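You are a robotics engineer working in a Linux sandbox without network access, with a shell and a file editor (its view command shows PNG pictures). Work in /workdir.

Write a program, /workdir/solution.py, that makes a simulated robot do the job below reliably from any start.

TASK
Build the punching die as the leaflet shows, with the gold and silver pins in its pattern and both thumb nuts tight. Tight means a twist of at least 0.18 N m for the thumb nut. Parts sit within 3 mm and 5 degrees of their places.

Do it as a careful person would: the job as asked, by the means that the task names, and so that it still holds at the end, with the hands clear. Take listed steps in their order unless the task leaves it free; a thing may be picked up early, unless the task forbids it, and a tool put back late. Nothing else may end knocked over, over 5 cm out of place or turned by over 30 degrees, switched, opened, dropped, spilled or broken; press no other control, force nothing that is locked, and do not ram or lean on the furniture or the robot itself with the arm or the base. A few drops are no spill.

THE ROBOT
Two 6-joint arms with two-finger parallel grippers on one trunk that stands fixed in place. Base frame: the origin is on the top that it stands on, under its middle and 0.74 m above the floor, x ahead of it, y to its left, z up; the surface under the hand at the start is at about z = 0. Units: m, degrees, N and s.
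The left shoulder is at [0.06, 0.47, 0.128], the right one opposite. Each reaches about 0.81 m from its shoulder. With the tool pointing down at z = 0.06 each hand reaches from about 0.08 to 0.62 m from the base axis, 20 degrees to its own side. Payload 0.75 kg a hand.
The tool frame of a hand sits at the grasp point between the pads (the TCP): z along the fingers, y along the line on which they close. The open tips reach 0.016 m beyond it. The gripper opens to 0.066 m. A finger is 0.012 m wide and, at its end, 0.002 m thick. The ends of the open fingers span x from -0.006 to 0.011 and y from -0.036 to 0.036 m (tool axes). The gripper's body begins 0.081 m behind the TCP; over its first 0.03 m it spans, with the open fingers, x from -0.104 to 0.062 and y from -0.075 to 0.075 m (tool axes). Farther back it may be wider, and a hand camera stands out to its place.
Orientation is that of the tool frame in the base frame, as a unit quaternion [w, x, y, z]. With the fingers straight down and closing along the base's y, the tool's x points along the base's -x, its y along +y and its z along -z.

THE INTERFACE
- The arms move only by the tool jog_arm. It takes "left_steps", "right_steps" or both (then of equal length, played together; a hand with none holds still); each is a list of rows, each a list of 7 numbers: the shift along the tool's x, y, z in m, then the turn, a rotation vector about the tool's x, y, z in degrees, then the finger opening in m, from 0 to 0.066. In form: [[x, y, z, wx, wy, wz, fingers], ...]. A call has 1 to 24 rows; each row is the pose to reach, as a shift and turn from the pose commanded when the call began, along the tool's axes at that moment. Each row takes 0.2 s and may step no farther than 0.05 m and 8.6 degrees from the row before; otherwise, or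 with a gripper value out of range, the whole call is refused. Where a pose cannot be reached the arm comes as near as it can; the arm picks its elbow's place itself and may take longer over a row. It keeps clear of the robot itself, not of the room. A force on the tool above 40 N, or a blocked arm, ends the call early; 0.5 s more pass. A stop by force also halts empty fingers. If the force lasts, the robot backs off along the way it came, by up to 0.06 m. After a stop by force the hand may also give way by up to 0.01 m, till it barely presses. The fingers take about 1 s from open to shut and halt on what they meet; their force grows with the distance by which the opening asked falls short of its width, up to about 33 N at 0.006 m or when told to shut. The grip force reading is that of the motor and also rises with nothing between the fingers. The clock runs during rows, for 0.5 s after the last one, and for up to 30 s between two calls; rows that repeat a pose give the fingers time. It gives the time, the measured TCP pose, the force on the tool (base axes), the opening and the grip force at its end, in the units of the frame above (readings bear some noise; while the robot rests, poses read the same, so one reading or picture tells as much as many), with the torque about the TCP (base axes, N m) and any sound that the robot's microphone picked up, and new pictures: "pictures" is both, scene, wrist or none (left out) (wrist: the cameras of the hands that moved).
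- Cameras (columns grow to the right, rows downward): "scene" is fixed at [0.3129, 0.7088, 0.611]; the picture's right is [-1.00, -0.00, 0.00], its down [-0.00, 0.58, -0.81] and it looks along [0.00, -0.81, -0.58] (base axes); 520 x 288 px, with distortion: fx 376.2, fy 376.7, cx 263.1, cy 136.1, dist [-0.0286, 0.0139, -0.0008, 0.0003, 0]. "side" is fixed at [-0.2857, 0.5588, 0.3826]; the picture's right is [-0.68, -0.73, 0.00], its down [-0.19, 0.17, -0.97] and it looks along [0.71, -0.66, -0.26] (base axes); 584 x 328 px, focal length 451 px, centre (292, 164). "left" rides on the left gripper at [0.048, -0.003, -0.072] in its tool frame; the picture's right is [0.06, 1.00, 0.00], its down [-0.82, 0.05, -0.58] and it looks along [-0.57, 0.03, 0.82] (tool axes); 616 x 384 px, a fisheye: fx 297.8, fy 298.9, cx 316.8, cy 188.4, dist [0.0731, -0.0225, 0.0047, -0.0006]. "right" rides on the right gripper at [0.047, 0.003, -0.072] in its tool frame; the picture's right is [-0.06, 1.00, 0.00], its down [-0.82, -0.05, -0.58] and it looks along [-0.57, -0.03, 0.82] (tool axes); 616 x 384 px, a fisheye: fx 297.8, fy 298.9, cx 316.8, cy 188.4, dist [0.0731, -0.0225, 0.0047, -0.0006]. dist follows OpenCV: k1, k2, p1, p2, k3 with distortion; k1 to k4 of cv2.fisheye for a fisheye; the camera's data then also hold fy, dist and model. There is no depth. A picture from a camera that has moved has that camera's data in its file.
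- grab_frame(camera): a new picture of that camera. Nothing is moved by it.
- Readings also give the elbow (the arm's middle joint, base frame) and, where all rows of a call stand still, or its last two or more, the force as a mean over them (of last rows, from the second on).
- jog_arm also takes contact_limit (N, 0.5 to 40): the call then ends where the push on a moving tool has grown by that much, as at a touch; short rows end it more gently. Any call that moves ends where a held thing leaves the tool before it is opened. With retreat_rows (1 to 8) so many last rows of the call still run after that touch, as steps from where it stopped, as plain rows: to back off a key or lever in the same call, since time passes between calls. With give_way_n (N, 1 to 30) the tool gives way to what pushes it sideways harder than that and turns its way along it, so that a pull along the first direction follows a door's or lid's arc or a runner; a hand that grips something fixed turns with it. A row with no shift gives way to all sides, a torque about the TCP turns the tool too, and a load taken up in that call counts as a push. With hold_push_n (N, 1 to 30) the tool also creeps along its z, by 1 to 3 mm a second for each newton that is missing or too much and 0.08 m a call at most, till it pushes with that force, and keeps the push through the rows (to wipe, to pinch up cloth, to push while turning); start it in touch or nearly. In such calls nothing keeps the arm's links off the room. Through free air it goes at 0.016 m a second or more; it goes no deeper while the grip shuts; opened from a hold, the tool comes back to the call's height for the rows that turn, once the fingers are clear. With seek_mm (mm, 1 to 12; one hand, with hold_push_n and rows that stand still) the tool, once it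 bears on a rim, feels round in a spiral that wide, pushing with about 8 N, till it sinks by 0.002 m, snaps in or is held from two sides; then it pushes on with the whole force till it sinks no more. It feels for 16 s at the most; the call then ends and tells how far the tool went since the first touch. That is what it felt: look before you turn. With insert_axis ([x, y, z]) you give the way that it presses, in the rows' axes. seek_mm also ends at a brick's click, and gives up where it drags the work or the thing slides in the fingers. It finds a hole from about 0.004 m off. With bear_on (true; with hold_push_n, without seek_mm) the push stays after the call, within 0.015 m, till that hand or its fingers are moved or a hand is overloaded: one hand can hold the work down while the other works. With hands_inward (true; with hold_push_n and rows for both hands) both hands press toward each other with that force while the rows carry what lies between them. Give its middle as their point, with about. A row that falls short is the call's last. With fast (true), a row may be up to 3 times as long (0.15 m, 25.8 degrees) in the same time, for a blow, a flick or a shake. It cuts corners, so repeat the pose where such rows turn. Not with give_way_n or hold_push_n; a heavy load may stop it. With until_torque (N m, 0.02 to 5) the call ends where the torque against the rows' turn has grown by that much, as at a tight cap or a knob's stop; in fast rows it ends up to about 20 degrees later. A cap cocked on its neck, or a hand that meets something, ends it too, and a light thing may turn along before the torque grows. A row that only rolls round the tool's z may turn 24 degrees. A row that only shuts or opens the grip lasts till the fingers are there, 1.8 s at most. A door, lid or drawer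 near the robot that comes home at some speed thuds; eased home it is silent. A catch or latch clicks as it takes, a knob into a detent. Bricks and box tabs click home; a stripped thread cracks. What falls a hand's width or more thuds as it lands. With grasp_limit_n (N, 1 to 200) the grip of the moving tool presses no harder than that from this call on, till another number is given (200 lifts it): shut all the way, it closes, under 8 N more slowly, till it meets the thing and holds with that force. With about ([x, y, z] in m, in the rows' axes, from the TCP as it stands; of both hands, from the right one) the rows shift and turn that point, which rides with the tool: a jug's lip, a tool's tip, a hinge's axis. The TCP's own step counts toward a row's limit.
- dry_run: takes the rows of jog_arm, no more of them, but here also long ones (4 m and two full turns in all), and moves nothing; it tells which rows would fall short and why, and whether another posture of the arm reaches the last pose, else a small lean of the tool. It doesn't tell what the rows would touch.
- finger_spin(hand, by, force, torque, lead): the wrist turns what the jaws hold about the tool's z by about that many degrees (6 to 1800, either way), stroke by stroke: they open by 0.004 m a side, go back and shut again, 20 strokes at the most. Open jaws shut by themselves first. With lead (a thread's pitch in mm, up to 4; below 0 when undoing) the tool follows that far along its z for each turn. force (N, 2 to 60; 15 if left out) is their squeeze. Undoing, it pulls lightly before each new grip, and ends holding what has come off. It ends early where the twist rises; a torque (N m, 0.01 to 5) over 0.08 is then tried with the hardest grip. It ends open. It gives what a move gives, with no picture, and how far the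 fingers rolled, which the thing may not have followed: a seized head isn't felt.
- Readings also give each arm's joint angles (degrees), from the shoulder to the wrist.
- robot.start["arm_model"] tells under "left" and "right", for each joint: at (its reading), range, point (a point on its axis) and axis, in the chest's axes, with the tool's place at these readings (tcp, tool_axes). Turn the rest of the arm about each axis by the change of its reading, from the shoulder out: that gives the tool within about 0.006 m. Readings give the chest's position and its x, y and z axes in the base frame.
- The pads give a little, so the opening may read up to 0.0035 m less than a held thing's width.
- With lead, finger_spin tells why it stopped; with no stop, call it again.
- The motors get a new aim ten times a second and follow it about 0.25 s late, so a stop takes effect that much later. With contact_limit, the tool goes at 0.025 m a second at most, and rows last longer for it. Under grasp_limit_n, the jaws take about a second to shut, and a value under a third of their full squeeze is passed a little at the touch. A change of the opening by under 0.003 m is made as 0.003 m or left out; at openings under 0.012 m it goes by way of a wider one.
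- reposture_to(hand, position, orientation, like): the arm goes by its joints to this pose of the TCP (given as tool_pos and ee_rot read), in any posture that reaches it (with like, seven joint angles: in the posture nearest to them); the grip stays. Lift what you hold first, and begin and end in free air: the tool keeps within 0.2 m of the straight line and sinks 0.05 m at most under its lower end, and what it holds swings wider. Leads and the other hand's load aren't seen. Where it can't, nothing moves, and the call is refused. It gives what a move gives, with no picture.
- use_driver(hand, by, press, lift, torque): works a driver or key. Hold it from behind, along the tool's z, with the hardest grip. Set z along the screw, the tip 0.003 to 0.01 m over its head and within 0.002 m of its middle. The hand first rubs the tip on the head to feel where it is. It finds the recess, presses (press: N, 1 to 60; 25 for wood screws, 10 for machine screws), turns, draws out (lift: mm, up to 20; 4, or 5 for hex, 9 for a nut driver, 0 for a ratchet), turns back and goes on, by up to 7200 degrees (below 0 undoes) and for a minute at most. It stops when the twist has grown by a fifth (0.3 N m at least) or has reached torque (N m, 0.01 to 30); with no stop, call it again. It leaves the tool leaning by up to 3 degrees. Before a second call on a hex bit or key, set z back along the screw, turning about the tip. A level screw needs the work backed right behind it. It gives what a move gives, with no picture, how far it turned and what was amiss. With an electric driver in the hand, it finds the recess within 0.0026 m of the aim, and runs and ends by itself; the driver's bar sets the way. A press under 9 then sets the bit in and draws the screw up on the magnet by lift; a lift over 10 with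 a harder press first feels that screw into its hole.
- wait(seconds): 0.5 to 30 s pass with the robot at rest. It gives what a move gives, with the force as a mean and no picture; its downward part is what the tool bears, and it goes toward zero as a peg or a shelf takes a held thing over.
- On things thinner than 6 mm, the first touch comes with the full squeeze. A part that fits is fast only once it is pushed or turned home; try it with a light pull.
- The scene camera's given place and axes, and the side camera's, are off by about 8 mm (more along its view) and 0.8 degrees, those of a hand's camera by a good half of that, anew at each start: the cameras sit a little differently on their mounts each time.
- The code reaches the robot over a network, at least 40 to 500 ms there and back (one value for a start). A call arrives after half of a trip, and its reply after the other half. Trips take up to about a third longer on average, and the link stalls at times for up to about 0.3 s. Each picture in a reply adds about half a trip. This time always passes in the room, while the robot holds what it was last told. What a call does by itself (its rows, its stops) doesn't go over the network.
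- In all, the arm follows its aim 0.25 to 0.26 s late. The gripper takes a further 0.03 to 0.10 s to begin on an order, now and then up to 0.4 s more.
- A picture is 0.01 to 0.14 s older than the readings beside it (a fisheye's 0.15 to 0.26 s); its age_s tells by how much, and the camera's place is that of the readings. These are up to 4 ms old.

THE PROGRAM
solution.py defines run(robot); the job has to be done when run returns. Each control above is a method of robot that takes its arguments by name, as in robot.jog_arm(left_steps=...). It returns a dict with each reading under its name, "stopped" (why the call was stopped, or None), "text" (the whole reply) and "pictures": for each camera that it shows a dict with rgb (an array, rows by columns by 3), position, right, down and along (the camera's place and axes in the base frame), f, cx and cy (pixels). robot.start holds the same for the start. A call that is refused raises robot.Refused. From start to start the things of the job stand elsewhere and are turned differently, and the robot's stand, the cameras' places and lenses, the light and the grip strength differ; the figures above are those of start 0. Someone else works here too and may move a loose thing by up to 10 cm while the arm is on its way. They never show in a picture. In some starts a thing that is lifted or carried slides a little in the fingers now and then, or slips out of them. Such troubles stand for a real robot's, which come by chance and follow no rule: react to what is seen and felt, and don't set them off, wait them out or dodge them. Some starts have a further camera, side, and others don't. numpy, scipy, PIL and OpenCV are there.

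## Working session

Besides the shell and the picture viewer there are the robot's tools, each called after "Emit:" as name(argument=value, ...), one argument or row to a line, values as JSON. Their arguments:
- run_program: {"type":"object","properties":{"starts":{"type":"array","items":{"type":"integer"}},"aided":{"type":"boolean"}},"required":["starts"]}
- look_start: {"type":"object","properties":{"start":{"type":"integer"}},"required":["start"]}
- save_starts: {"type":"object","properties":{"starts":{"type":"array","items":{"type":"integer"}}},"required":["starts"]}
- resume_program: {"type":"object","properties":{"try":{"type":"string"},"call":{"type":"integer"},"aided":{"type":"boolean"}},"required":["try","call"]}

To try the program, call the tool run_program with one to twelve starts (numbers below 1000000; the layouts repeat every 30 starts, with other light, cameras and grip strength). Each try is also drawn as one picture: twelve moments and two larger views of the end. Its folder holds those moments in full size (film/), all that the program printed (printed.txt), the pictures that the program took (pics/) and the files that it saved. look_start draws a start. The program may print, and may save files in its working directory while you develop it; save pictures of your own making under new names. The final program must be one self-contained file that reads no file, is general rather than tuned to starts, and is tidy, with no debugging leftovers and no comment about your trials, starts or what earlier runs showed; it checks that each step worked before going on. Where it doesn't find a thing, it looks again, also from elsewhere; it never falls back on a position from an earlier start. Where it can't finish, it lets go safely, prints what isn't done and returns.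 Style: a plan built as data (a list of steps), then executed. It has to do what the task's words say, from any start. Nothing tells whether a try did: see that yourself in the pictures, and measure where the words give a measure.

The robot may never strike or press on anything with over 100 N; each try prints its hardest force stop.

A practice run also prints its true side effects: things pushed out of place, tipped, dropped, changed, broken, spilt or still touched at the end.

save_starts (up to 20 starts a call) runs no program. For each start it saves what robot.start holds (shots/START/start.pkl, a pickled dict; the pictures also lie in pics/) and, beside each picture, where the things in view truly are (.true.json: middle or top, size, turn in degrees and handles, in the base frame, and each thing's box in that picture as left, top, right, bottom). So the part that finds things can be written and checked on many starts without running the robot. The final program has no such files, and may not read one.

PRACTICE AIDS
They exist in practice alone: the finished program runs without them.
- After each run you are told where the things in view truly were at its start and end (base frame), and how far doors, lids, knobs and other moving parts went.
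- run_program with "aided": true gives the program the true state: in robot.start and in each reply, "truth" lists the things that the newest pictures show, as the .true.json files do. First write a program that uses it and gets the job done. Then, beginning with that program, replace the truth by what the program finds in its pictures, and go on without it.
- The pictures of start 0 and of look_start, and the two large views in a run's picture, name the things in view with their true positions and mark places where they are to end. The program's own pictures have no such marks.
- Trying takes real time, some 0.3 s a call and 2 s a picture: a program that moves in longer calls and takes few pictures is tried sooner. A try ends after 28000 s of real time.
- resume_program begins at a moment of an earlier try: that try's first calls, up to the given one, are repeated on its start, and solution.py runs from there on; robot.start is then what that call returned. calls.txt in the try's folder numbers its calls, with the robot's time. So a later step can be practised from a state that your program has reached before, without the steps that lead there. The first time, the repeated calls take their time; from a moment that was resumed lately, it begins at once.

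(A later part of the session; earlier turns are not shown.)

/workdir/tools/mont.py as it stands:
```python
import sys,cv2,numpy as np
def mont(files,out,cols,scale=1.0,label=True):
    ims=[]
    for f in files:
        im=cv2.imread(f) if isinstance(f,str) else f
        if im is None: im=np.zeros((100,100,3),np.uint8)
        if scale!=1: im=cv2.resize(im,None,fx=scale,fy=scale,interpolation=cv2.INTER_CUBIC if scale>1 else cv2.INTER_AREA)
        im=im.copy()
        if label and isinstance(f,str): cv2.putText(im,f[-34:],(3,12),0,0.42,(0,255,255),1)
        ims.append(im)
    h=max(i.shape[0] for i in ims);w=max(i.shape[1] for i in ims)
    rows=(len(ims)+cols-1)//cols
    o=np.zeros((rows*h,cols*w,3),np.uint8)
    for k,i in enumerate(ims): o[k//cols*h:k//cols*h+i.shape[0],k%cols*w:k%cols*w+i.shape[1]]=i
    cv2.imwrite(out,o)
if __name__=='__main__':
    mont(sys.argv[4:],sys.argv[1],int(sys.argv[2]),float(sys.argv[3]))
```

View /workdir/v/a.png

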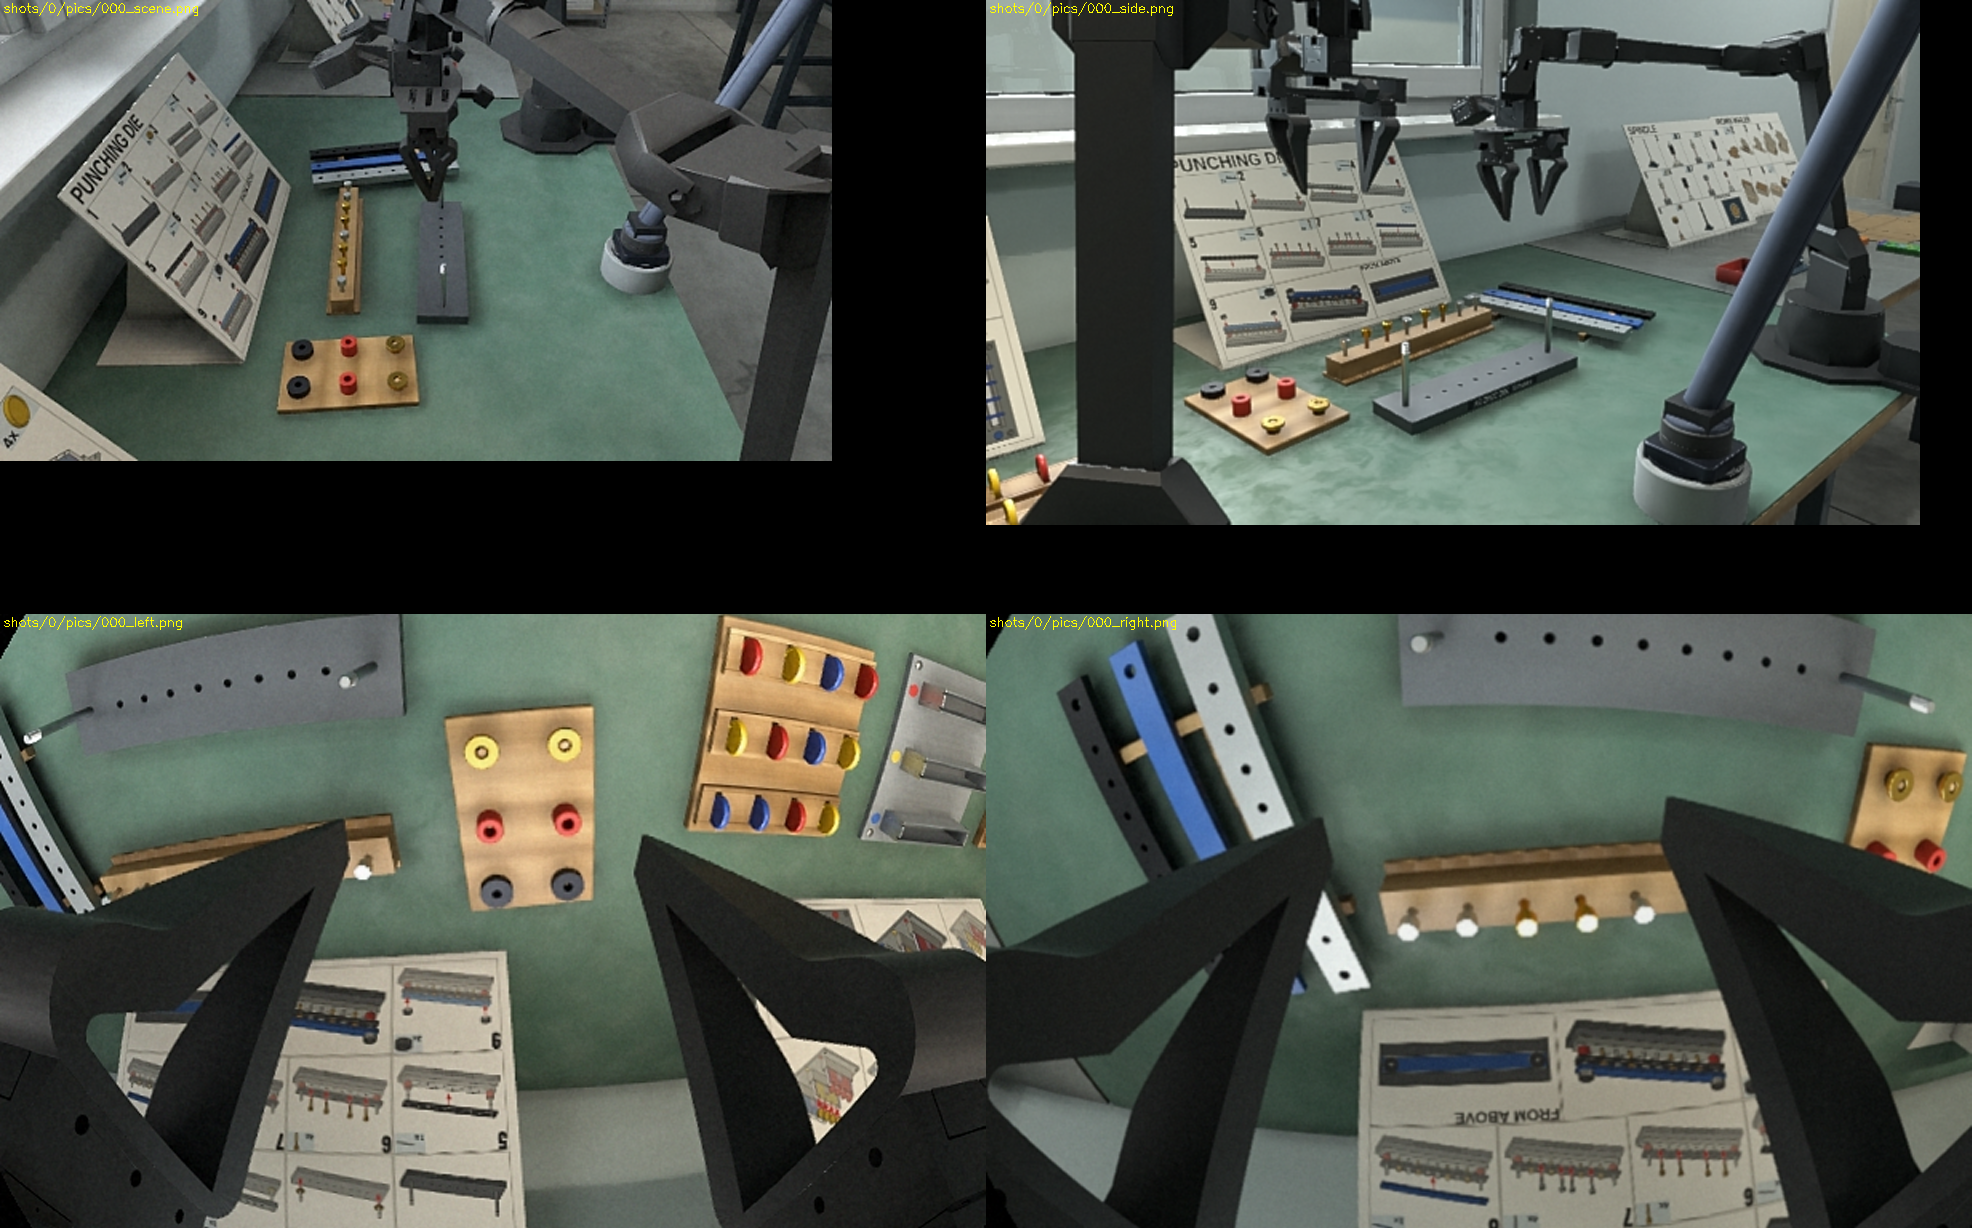

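View /workdir/v/b.png

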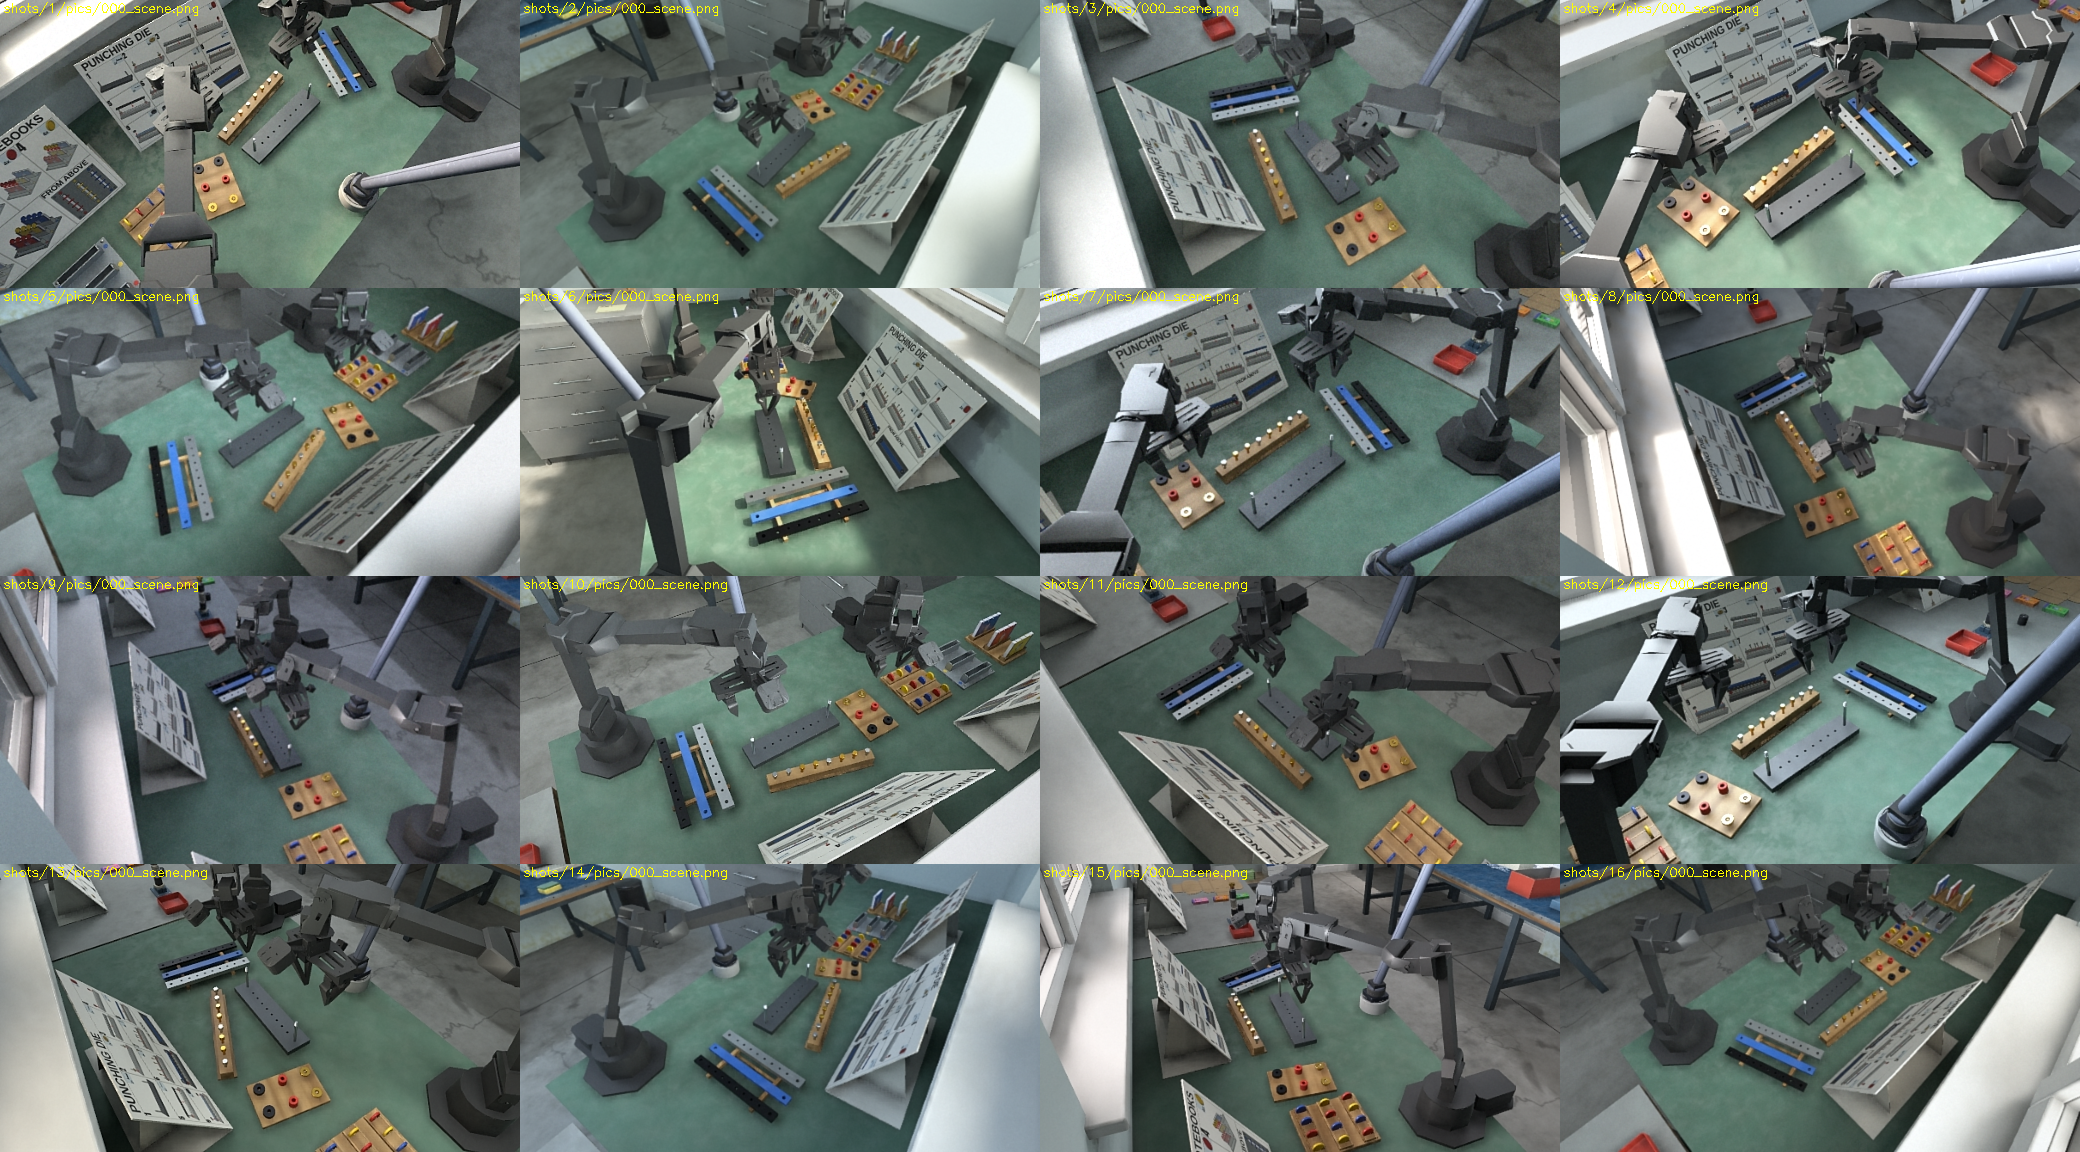

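```bash
cd /workdir; cat > tools/truth.py <<'E'
import json,glob,pickle,numpy as np
def truth(s):
    T=[]
    for f in glob.glob(f'/workdir/shots/{s}/pics/000_*.true.json'):
        for t in json.load(open(f))['things']:
            if not any(u['name']==t['name'] and np.allclose(u.get('centre'),t.get('centre')) for u in T): T.append(t)
    return T
if __name__=='__main__':
    names=set();keys=set()
    for s in range(30):
        T=truth(s)
        d=pickle.load(open(f'shots/{s}/start.pkl','rb'))
        for t in T: names.add(t['name']);keys|=set(t)
        pins=sorted([t for t in T if 'pin' in t['name'] and 'punch' in t['name']],key=lambda t:-t['centre'][1])
        g=lambda n:[(t['centre'],t['yaw']) for t in T if t['name']==n]
        print(s,''.join(t['name'][0].upper() for t in pins),pins[0]['centre'][:2],pins[-1]['centre'][:2],pins[0]['yaw'],'G',g('guide bar'),'C',g('pin carrier'),'P',g('pressure bar'))
        print('     sp',g('brass spacer'),'nut',g('thumb nut'), list(d['pictures']), d['pictures']['left']['rgb'].shape,d['pictures']['left']['f'],d['pictures']['left'].get('model'))
    print(names,keys)
E
python3 tools/truth.py
```

```text
0 SLLSLLSS [0.439, 0.082] [0.459, -0.169] -85.0 G [([0.398, -0.254, 0.019], 13.0)] C [([0.423, -0.359, 0.016], 13.0)] P [([0.411, -0.307, 0.016], 13.0)]
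     sp [([0.353, 0.231, 0.021], -84.0), ([0.359, 0.172, 0.021], -84.0)] nut [([0.473, 0.243, 0.017], 96.0)] ['scene', 'right', 'left', 'side'] (384, 616, 3) 297.8 fisheye
1 SLLSLLSS [0.396, 0.116] [0.421, -0.134] -84.0 G [([0.341, -0.289, 0.019], -26.0)] C [([0.293, -0.386, 0.016], -26.0)] P [([0.317, -0.338, 0.016], -26.0)]
     sp [([0.265, 0.296, 0.021], -114.0), ([0.241, 0.242, 0.021], -114.0)] nut [([0.375, 0.247, 0.017], 66.0)] ['scene', 'right', 'left', 'side'] (384, 616, 3) 297.8 fisheye
2 SLLSLLSS [0.452, 0.109] [0.387, -0.134] -105.0 G [([0.304, -0.231, 0.019], -5.0)] C [([0.295, -0.339, 0.016], -5.0)] P [([0.3, -0.286, 0.016], -5.0)]
     sp [([0.193, 0.288, 0.021], -114.0), ([0.169, 0.233, 0.021], -114.0)] nut [([0.303, 0.24, 0.017], 66.0)] ['scene', 'right', 'left', 'side'] (384, 616, 3) 297.8 fisheye
3 SLLSLLSS [0.458, 0.071] [0.419, -0.178] -99.0 G [([0.367, -0.282, 0.019], -15.0)] C [([0.339, -0.387, 0.016], -15.0)] P [([0.353, -0.335, 0.016], -15.0)]
     sp [([0.254, 0.239, 0.021], -93.0), ([0.251, 0.179, 0.021], -93.0)] nut [([0.374, 0.233, 0.017], 87.0)] ['scene', 'right', 'left', 'side'] (384, 616, 3) 297.8 fisheye
4 SLLSLLSS [0.375, 0.09] [0.414, -0.159] -81.0 G [([0.342, -0.237, 0.019], -4.0)] C [([0.334, -0.345, 0.016], -4.0)] P [([0.338, -0.292, 0.016], -4.0)]
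     sp [([0.367, 0.225, 0.021], -74.0), ([0.383, 0.168, 0.021], -74.0)] nut [([0.483, 0.258, 0.017], 106.0)] ['scene', 'right', 'left', 'side'] (384, 616, 3) 297.8 fisheye
5 SLLSLLSS [0.411, 0.093] [0.484, -0.148] -73.0 G [([0.296, -0.259, 0.019], -22.0)] C [([0.256, -0.36, 0.016], -22.0)] P [([0.275, -0.31, 0.016], -22.0)]
     sp [([0.392, 0.264, 0.021], -110.0), ([0.372, 0.208, 0.021], -110.0)] nut [([0.505, 0.223, 0.017], 70.0)] ['scene', 'right', 'left', 'side'] (384, 616, 3) 297.8 fisheye
6 SLLSLLSS [0.419, 0.106] [0.412, -0.145] -92.0 G [([0.325, -0.217, 0.019], 7.0)] C [([0.337, -0.324, 0.016], 7.0)] P [([0.331, -0.271, 0.016], 7.0)]
     sp [([0.374, 0.293, 0.021], -119.0), ([0.345, 0.24, 0.021], -119.0)] nut [([0.479, 0.235, 0.017], 61.0)] ['scene', 'right', 'left', 'side'] (384, 616, 3) 297.8 fisheye
7 SLLSLLSS [0.44, 0.075] [0.442, -0.177] -90.0 G [([0.357, -0.27, 0.019], -19.0)] C [([0.322, -0.372, 0.016], -19.0)] P [([0.339, -0.322, 0.016], -19.0)]
     sp [([0.403, 0.21, 0.021], -92.0), ([0.4, 0.15, 0.021], -92.0)] nut [([0.523, 0.205, 0.017], 88.0)] ['scene', 'right', 'left', 'side'] (384, 616, 3) 297.8 fisheye
8 SLLSLLSS [0.421, 0.092] [0.441, -0.159] -85.0 G [([0.409, -0.243, 0.019], 10.0)] C [([0.428, -0.349, 0.016], 10.0)] P [([0.419, -0.297, 0.016], 10.0)]
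     sp [([0.394, 0.252, 0.021], -94.0), ([0.39, 0.192, 0.021], -94.0)] nut [([0.514, 0.244, 0.017], 86.0)] ['scene', 'right', 'left', 'side'] (384, 616, 3) 297.8 fisheye
9 SLLSLLSS [0.374, 0.097] [0.387, -0.154] -87.0 G [([0.279, -0.278, 0.019], 13.0)] C [([0.303, -0.383, 0.016], 13.0)] P [([0.291, -0.332, 0.016], 13.0)]
     sp [([0.22, 0.259, 0.021], -90.0), ([0.22, 0.199, 0.021], -90.0)] nut [([0.34, 0.258, 0.017], 90.0)] ['scene', 'right', 'left', 'side'] (384, 616, 3) 297.8 fisheye
10 SLLSLLSS [0.462, 0.105] [0.398, -0.139] -105.0 G [([0.268, -0.259, 0.019], -6.0)] C [([0.257, -0.366, 0.016], -6.0)] P [([0.263, -0.314, 0.016], -6.0)]
     sp [([0.281, 0.241, 0.021], -90.0), ([0.281, 0.181, 0.021], -90.0)] nut [([0.401, 0.241, 0.017], 90.0)] ['scene', 'right', 'left', 'side'] (384, 616, 3) 297.8 fisheye
11 SLLSLLSS [0.409, 0.12] [0.413, -0.132] -89.0 G [([0.416, -0.266, 0.019], -1.0)] C [([0.415, -0.374, 0.016], -1.0)] P [([0.415, -0.321, 0.016], -1.0)]
     sp [([0.178, 0.27, 0.021], -111.0), ([0.156, 0.214, 0.021], -111.0)] nut [([0.289, 0.226, 0.017], 69.0)] ['scene', 'right', 'left', 'side'] (384, 616, 3) 297.8 fisheye
12 SLLSLLSS [0.416, 0.089] [0.442, -0.161] -84.0 G [([0.325, -0.288, 0.019], 3.0)] C [([0.331, -0.395, 0.016], 3.0)] P [([0.328, -0.342, 0.016], 3.0)]
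     sp [([0.259, 0.232, 0.021], -71.0), ([0.278, 0.175, 0.021], -71.0)] nut [([0.372, 0.271, 0.017], 109.0)] ['scene', 'right', 'left', 'side'] (384, 616, 3) 297.8 fisheye
13 SLLSLLSS [0.489, 0.075] [0.395, -0.159] -112.0 G [([0.37, -0.265, 0.019], -6.0)] C [([0.358, -0.373, 0.016], -6.0)] P [([0.364, -0.32, 0.016], -6.0)]
     sp [([0.343, 0.247, 0.021], -100.0), ([0.333, 0.188, 0.021], -100.0)] nut [([0.461, 0.226, 0.017], 80.0)] ['scene', 'right', 'left', 'side'] (384, 616, 3) 297.8 fisheye
14 SLLSLLSS [0.393, 0.115] [0.456, -0.129] -75.0 G [([0.365, -0.26, 0.019], -4.0)] C [([0.357, -0.368, 0.016], -4.0)] P [([0.361, -0.315, 0.016], -4.0)]
     sp [([0.283, 0.246, 0.021], -67.0), ([0.306, 0.191, 0.021], -67.0)] nut [([0.393, 0.293, 0.017], 113.0)] ['scene', 'right', 'left', 'side'] (384, 616, 3) 297.8 fisheye
15 SLLSLLSS [0.441, 0.089] [0.459, -0.163] -86.0 G [([0.313, -0.273, 0.019], 19.0)] C [([0.349, -0.375, 0.016], 19.0)] P [([0.332, -0.325, 0.016], 19.0)]
     sp [([0.305, 0.29, 0.021], -96.0), ([0.299, 0.231, 0.021], -96.0)] nut [([0.424, 0.278, 0.017], 84.0)] ['scene', 'right', 'left', 'side'] (384, 616, 3) 297.8 fisheye
16 SLLSLLSS [0.433, 0.089] [0.41, -0.162] -95.0 G [([0.314, -0.264, 0.019], 17.0)] C [([0.345, -0.367, 0.016], 17.0)] P [([0.33, -0.316, 0.016], 17.0)]
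     sp [([0.306, 0.262, 0.021], -97.0), ([0.298, 0.202, 0.021], -97.0)] nut [([0.425, 0.246, 0.017], 83.0)] ['scene', 'right', 'left', 'side'] (384, 616, 3) 297.8 fisheye
17 SLLSLLSS [0.423, 0.113] [0.382, -0.136] -99.0 G [([0.378, -0.261, 0.019], -27.0)] C [([0.329, -0.358, 0.016], -27.0)] P [([0.353, -0.31, 0.016], -27.0)]
     sp [([0.281, 0.287, 0.021], -105.0), ([0.265, 0.229, 0.021], -105.0)] nut [([0.397, 0.256, 0.017], 75.0)] ['scene', 'right', 'left', 'side'] (384, 616, 3) 297.8 fisheye
18 SLLSLLSS [0.435, 0.107] [0.446, -0.145] -87.0 G [([0.305, -0.259, 0.019], -14.0)] C [([0.279, -0.364, 0.016], -14.0)] P [([0.292, -0.312, 0.016], -14.0)]
     sp [([0.246, 0.282, 0.021], -100.0), ([0.236, 0.223, 0.021], -100.0)] nut [([0.364, 0.261, 0.017], 80.0)] ['scene', 'right', 'left', 'side'] (384, 616, 3) 297.8 fisheye
19 SLLSLLSS [0.378, 0.096] [0.447, -0.146] -74.0 G [([0.363, -0.242, 0.019], 12.0)] C [([0.384, -0.347, 0.016], 12.0)] P [([0.374, -0.296, 0.016], 12.0)]
     sp [([0.282, 0.251, 0.021], -89.0), ([0.283, 0.191, 0.021], -89.0)] nut [([0.402, 0.254, 0.017], 91.0)] ['scene', 'right', 'left', 'side'] (384, 616, 3) 297.8 fisheye
20 SLLSLLSS [0.406, 0.093] [0.445, -0.156] -81.0 G [([0.313, -0.231, 0.019], -9.0)] C [([0.296, -0.338, 0.016], -9.0)] P [([0.304, -0.286, 0.016], -9.0)]
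     sp [([0.259, 0.245, 0.021], -100.0), ([0.248, 0.186, 0.021], -100.0)] nut [([0.377, 0.225, 0.017], 80.0)] ['scene', 'right', 'left', 'side'] (384, 616, 3) 297.8 fisheye
21 SLLSLLSS [0.435, 0.077] [0.383, -0.17] -102.0 G [([0.323, -0.246, 0.019], 3.0)] C [([0.328, -0.354, 0.016], 3.0)] P [([0.326, -0.301, 0.016], 3.0)]
     sp [([0.309, 0.293, 0.021], -100.0), ([0.298, 0.234, 0.021], -100.0)] nut [([0.427, 0.272, 0.017], 80.0)] ['scene', 'right', 'left', 'side'] (384, 616, 3) 297.8 fisheye
22 SLLSLLSS [0.428, 0.104] [0.422, -0.147] -91.0 G [([0.371, -0.255, 0.019], -19.0)] C [([0.335, -0.357, 0.016], -19.0)] P [([0.353, -0.307, 0.016], -19.0)]
     sp [([0.269, 0.286, 0.021], -87.0), ([0.272, 0.226, 0.021], -87.0)] nut [([0.389, 0.292, 0.017], 93.0)] ['scene', 'right', 'left', 'side'] (384, 616, 3) 297.8 fisheye
23 SLLSLLSS [0.382, 0.087] [0.378, -0.165] -91.0 G [([0.312, -0.253, 0.019], 4.0)] C [([0.319, -0.361, 0.016], 4.0)] P [([0.315, -0.308, 0.016], 4.0)]
     sp [([0.282, 0.257, 0.021], -104.0), ([0.268, 0.198, 0.021], -104.0)] nut [([0.399, 0.228, 0.017], 76.0)] ['scene', 'right', 'left', 'side'] (384, 616, 3) 297.8 fisheye
24 SLLSLLSS [0.413, 0.116] [0.401, -0.136] -93.0 G [([0.38, -0.223, 0.019], 4.0)] C [([0.388, -0.331, 0.016], 4.0)] P [([0.384, -0.278, 0.016], 4.0)]
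     sp [([0.154, 0.236, 0.021], -81.0), ([0.163, 0.177, 0.021], -81.0)] nut [([0.272, 0.255, 0.017], 99.0)] ['scene', 'right', 'left', 'side'] (384, 616, 3) 297.8 fisheye
25 SLLSLLSS [0.466, 0.109] [0.382, -0.128] -109.0 G [([0.402, -0.223, 0.019], 1.0)] C [([0.404, -0.331, 0.016], 1.0)] P [([0.403, -0.278, 0.016], 1.0)]
     sp [([0.254, 0.267, 0.021], -80.0), ([0.265, 0.208, 0.021], -80.0)] nut [([0.372, 0.288, 0.017], 100.0)] ['scene', 'right', 'left', 'side'] (384, 616, 3) 297.8 fisheye
26 SLLSLLSS [0.494, 0.096] [0.385, -0.13] -116.0 G [([0.422, -0.275, 0.019], -26.0)] C [([0.375, -0.372, 0.016], -26.0)] P [([0.398, -0.324, 0.016], -26.0)]
     sp [([0.171, 0.289, 0.021], -107.0), ([0.153, 0.231, 0.021], -107.0)] nut [([0.286, 0.252, 0.017], 73.0)] ['scene', 'right', 'left', 'side'] (384, 616, 3) 297.8 fisheye
27 SLLSLLSS [0.421, 0.102] [0.431, -0.15] -88.0 G [([0.307, -0.241, 0.019], 17.0)] C [([0.338, -0.344, 0.016], 17.0)] P [([0.323, -0.293, 0.016], 17.0)]
     sp [([0.351, 0.234, 0.021], -64.0), ([0.377, 0.18, 0.021], -64.0)] nut [([0.459, 0.286, 0.017], 116.0)] ['scene', 'right', 'left', 'side'] (384, 616, 3) 297.8 fisheye
28 SLLSLLSS [0.453, 0.089] [0.402, -0.158] -102.0 G [([0.291, -0.278, 0.019], -3.0)] C [([0.285, -0.386, 0.016], -3.0)] P [([0.288, -0.333, 0.016], -3.0)]
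     sp [([0.232, 0.292, 0.021], -108.0), ([0.213, 0.235, 0.021], -108.0)] nut [([0.346, 0.254, 0.017], 72.0)] ['scene', 'right', 'left', 'side'] (384, 616, 3) 297.8 fisheye
29 SLLSLLSS [0.419, 0.103] [0.394, -0.148] -96.0 G [([0.354, -0.249, 0.019], 18.0)] C [([0.387, -0.352, 0.016], 18.0)] P [([0.371, -0.301, 0.016], 18.0)]
     sp [([0.281, 0.26, 0.021], -95.0), ([0.276, 0.2, 0.021], -95.0)] nut [([0.401, 0.25, 0.017], 85.0)] ['scene', 'right', 'left', 'side'] (384, 616, 3) 297.8 fisheye
{'pressure bar', 'brass spacer', 'pin carrier', 'thumb nut', 'guide bar', 'long punch pin', 'urethane buffer', 'short punch pin'} {'foot_top_z', 'centre', 'tilt', 'box', 'size', 'name', 'yaw'}
```

Emit:
look_start(
  start=7,
)

```text
time_s: 0.0
left_tool_pos: [0.37, 0.1952, 0.2162]
left_ee_rot: [-0.004, 0.001, 1.0, 0.003]
left_ft_force: [0.4, -0.2, -1.2]
left_moment: [0.0, -0.03, 0.01]
left_grip_width: 0.066
left_gripper_force: 0.1
left_joint angles: [41.6, 11.2, 0.0, 77.8, 0.0, 91.6, 41.4]
left_elbow: [0.1471, 0.3929, 0.411]
right_tool_pos: [0.325, -0.1407, 0.259]
right_ee_rot: [-0.004, -0.001, 1.0, -0.004]
right_ft_force: [-0.3, -0.9, 0.5]
right_moment: [-0.02, 0.02, -0.01]
right_grip_width: 0.066
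right_gripper_force: 0.1
right_joint angles: [51.1, 13.8, 0.0, 65.9, 0.2, 101.0, 51.0]
right_elbow: [0.1411, -0.3691, 0.405]
chest position: [-0.0, 0.0001, 0.128]
chest axes: [[1.0, 0.0004, 0.0], [-0.0004, 1.0, 0.0], [0.0, 0.0, 1.0]]
pictures: runs/003_start7/pics/000_scene.png, runs/003_start7/pics/000_right.png, runs/003_start7/pics/000_left.png, runs/003_start7/pics/000_side.png
```

```bash
cd /workdir; python3 tools/mont.py v/a.png 2 1.6 runs/003_start7/pics/000_{scene,side,left,right}.png; ls -R runs
```

```text
runs:
003_start7

runs/003_start7:
pics

runs/003_start7/pics:
000_left.json
000_left.png
000_right.json
000_right.png
000_scene.json
000_scene.png
000_side.json
000_side.png
```

View /workdir/v/a.png

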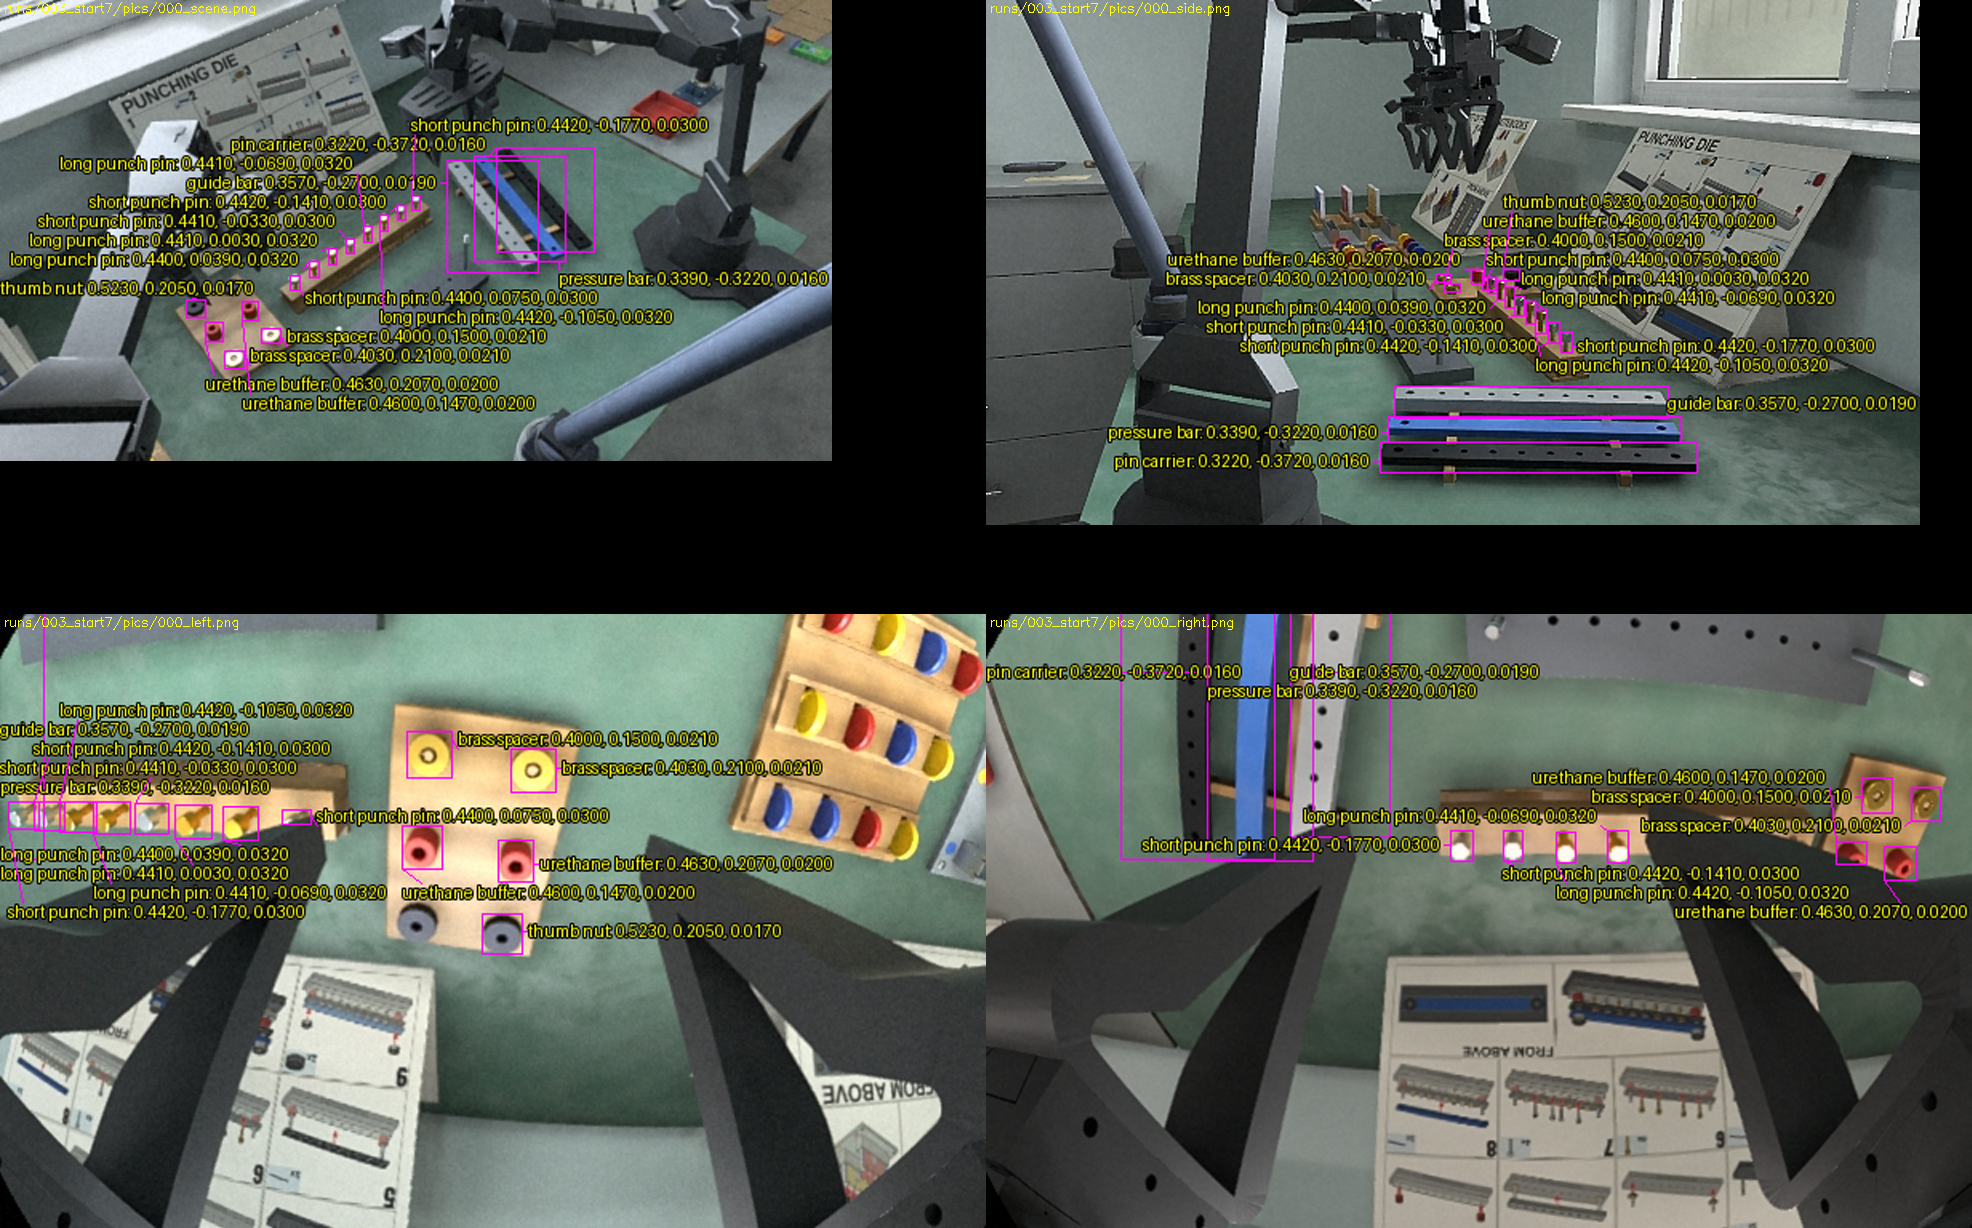

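```bash
cd /workdir; mkdir -p dev; cat > dev/base0.py <<'E'
import numpy as np, cv2, pickle, time
from scipy.spatial.transform import Rotation as Rot
np.set_printoptions(precision=4,suppress=True,linewidth=200)
DOWN=np.diag([-1.,1,-1])
def rz(d): return Rot.from_euler('z',d,degrees=True).as_matrix()
def ry(d): return Rot.from_euler('y',d,degrees=True).as_matrix()
def rx(d): return Rot.from_euler('x',d,degrees=True).as_matrix()
def rv(R): return Rot.from_matrix(R).as_rotvec(degrees=True)
LOG=[]
class Arm:
    def __init__(s,robot,name):
        s.r=robot;s.n=name;s.take(robot.start);s.cp=s.p.copy();s.cR=s.R.copy();s.g=s.w
    def take(s,o):
        n=s.n;s.o=o
        s.p=np.array(o[n+'_tool_pos']);q=o[n+'_ee_rot'];s.R=Rot.from_quat([q[1],q[2],q[3],q[0]]).as_matrix()
        s.w=o[n+'_grip_width'];s.F=np.array(o[n+'_ft_force']);s.q=np.array(o[n+'_joint angles'])
    def go(s,p=None,R=None,g=None,step=0.04,hold=0,pic='none',**kw):
        p=s.cp if p is None else np.array(p,float);R=s.cR if R is None else R
        if g is not None: s.g=g
        while True:
            d=s.cR.T@(p-s.cp);w=rv(s.cR.T@R)
            n=max(1,int(np.ceil(max(np.linalg.norm(d)/step,np.linalg.norm(w)/8))))
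            m=min(n,24-hold)
            rows=[[*(d*k/n),*(w*k/n),s.g] for k in range(1,m+1)]
            rows+= [rows[-1]]*hold
            rows=[[float(x) for x in r] for r in rows]
            o=s.r.jog_arm(**{s.n+'_steps':rows},pictures=pic if m==n else 'none',**kw)
            s.cp=s.cp+s.cR@d*m/n;s.cR=s.cR@Rot.from_rotvec(w*m/n,degrees=True).as_matrix()
            s.take(o)
            LOG.append(dict(hand=s.n,cp=s.cp.copy(),cR=s.cR.copy(),o=o))
            if o['stopped']: print('STOP',o['stopped'])
            if m==n or o['stopped']: return o
    def show(s,tag=''):
        print(tag,s.n,'t',s.o['time_s'],'p',s.p,'err mm',(s.p-s.cp)*1000,'rot err',rv(s.R@s.cR.T).round(2),'F',s.F,'w',s.w,'q',s.q)
def dump(): pickle.dump(LOG,open('log.pkl','wb'))
E
cat > dev/e1.py <<'E'
def run(robot):
    L=Arm(robot,'left');R=Arm(robot,'right')
    L.go([0.25,0.3,0.28]);L.show()
    print(L.o['text'])
    T=ry(-22)@DOWN
    for p in ([0.44,-0.04,0.2],[0.49,-0.14,0.16],[0.49,-0.04,0.16],[0.49,0.06,0.16],[0.54,0.06,0.23],[0.54,-0.04,0.23],[0.54,-0.14,0.23],[0.57,-0.14,0.29],[0.57,-0.04,0.29],[0.57,0.04,0.29]):
        R.go(p,T,pic='wrist',hold=1);R.show()
    print(R.o['text'])
    R.go([0.33,-0.1,0.2],DOWN,pic='both');R.show()
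    dump()
E
cat dev/base0.py dev/e1.py > solution.py
```

```text
(no output)
```

Emit:
run_program(
  starts=[0],
  aided=true,
)

```text
start 0: the program ran to its end; ended at 21 s after 12 calls; force stops 0; side effects: none; picture: runs/004_start0/film.png
truly, at the start (base frame, m): guide bar middle [0.398, -0.254, 0.019], turned 13.0 degrees; pin carrier middle [0.423, -0.359, 0.016], turned 13.0 degrees; pressure bar middle [0.411, -0.307, 0.016], turned 13.0 degrees; long punch pin middle [0.442, 0.046, 0.032], turned -85.0 degrees; short punch pin middle [0.439, 0.082, 0.03], turned -85.0 degrees; long punch pin middle [0.445, 0.01, 0.032], turned -85.0 degrees; short punch pin middle [0.448, -0.026, 0.03], turned -85.0 degrees; short punch pin middle [0.456, -0.133, 0.03], turned -85.0 degrees; long punch pin middle [0.451, -0.062, 0.032], turned -85.0 degrees; short punch pin middle [0.459, -0.169, 0.03], turned -85.0 degrees; long punch pin middle [0.454, -0.098, 0.032], turned -85.0 degrees; brass spacer middle [0.353, 0.231, 0.021], turned -84.0 degrees; urethane buffer middle [0.413, 0.237, 0.02], turned -84.0 degrees; brass spacer middle [0.359, 0.172, 0.021], turned -84.0 degrees; urethane buffer middle [0.419, 0.178, 0.02], turned -84.0 degrees; thumb nut middle [0.473, 0.243, 0.017], turned 96.0 degrees
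truly, at the end (base frame, m): guide bar middle [0.398, -0.254, 0.019], turned 13.0 degrees; pin carrier middle [0.423, -0.359, 0.016], turned 13.0 degrees; pressure bar middle [0.411, -0.307, 0.016], turned 13.0 degrees; long punch pin middle [0.442, 0.046, 0.032], turned -85.0 degrees; short punch pin middle [0.439, 0.082, 0.03], turned -85.0 degrees; long punch pin middle [0.445, 0.01, 0.032], turned -85.0 degrees; short punch pin middle [0.448, -0.026, 0.03], turned -85.0 degrees; short punch pin middle [0.456, -0.133, 0.03], turned -85.0 degrees; long punch pin middle [0.451, -0.062, 0.032], turned -85.0 degrees; short punch pin middle [0.459, -0.169, 0.03], turned -85.0 degrees; long punch pin middle [0.454, -0.098, 0.032], turned -85.0 degrees; brass spacer middle [0.353, 0.231, 0.021], turned -84.0 degrees; urethane buffer middle [0.413, 0.237, 0.02], turned -84.0 degrees; brass spacer middle [0.359, 0.172, 0.021], turned -84.0 degrees; urethane buffer middle [0.419, 0.178, 0.02], turned -84.0 degrees; thumb nut middle [0.473, 0.243, 0.017], turned 96.0 degrees
 1.49 -0.11] F [6.3 4.9 0.7] w 0.066 q [ 42.9  28.2   0.   67.4 -15.5  70.6  46.1]
 right t 6.8 p [ 0.4923 -0.0399  0.1643] err mm [2.3 0.1 4.3] rot err [ 0.13  0.21 -0.09] F [-5.7 -7.3 -3.1] w 0.066 q [ 50.2  50.4   0.   25.  -16.4  90.2  48.1]
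 right t 8.1 p [ 0.4918 -0.0332  0.1621] err mm [  1.8 -93.2   2.1] rot err [ 0.13  0.21 -0.09] F [-0.8 -2.3  0.3] w 0.066 q [ 50.7  56.6   0.   13.2 -16.7  95.8  47. ]
 right t 9.3 p [ 0.4915 -0.0331  0.165 ] err mm [-48.5 -93.1 -65. ] rot err [ 0.25  0.1  -0.07] F [-0.8 -1.1  1.1] w 0.066 q [ 50.7  56.7   0.   12.4 -16.7  96.2  46.8]
 right t 11.3 p [ 0.4899 -0.134   0.1454] err mm [-50.1 -94.  -84.6] rot err [-0.83  1.27  0.07] F [5.  5.3 0.4] w 0.066 q [ 43.3  28.6   0.   67.3 -15.5  70.1  46.6]
 right t 13.1 p [ 0.4889 -0.233   0.1467] err mm [-51.1 -93.  -83.3] rot err [-0.22  1.38 -0.04] F [5.  4.2 1.2] w 0.066 q [ 33.6  15.6   0.   87.3 -13.1  60.5  38.3]
 right t 14.6 p [ 0.517  -0.2367  0.2224] err mm [-53.  -96.7 -67.6] rot err [ 0.68 -0.15  0.13] F [-4.9 -2.7 -2.8] w 0.066 q [ 31.1  17.3   0.   70.6 -11.   72.8  32.6]
 right t 16.4 p [ 0.52   -0.1374  0.2233] err mm [-50.  -97.4 -66.7] rot err [0.54 0.1  0.22] F [-6.3 -5.1 -4. ] w 0.066 q [ 40.6  33.2   0.   44.8 -13.6  84.8  39.6]
 right t 17.9 p [ 0.518  -0.0897  0.2272] err mm [ -52.  -129.7  -62.8] rot err [ 1.24 -0.73  0.24] F [-0.7  0.3  0.2] w 0.066 q [ 44.6  49.3   0.   14.4 -14.9  98.6  40. ]
time_s: 17.9
left_tool_pos: [0.2489, 0.2973, 0.2798]
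left_ee_rot: [-0.007, -0.001, 1.0, 0.004]
left_ft_force: [0.8, -2.4, 0.2]
left_moment: [-0.04, -0.02, 0.04]
left_grip_width: 0.066
left_gripper_force: 0.0
left_joint angles: [42.3, -18.2, 0.0, 98.9, 0.2, 100.1, 42.4]
left_elbow: [0.0332, 0.4951, 0.4318]
right_tool_pos: [0.518, -0.0897, 0.2272]
right_ee_rot: [0.197, 0.0, 0.98, 0.011]
right_ft_force: [-0.7, 0.3, 0.2]
right_moment: [0.07, -0.07, 0.04]
right_grip_width: 0.066
right_gripper_force: 0.0
right_joint angles: [44.6, 49.3, 0.0, 14.4, -14.9, 98.6, 40.0]
right_elbow: [0.2502, -0.2828, 0.279]
right hand out of reach, approached as far as the arm can: row 2 (row 2: the arm is stretched; short by 0.034 m and 0.0 degrees)
right joints allow a turn about the tool's z of: [130.0, -210.0]
chest position: [0.0, -0.0001, 0.1278]
chest axes: [[1.0, 0.0, 0.0], [0.0, 1.0, 0.0], [0.0, 0.0, 1.0]]
 right t 20.6 p [ 0.2823 -0.2295  0.1264] err mm [ -47.7 -129.5  -73.6] rot err [-0.46  0.11 -0.23] F [2.8 2.5 0. ] w 0.066 q [ 47.3  -2.3   0.  112.6  -0.1  70.1  47.5]
```

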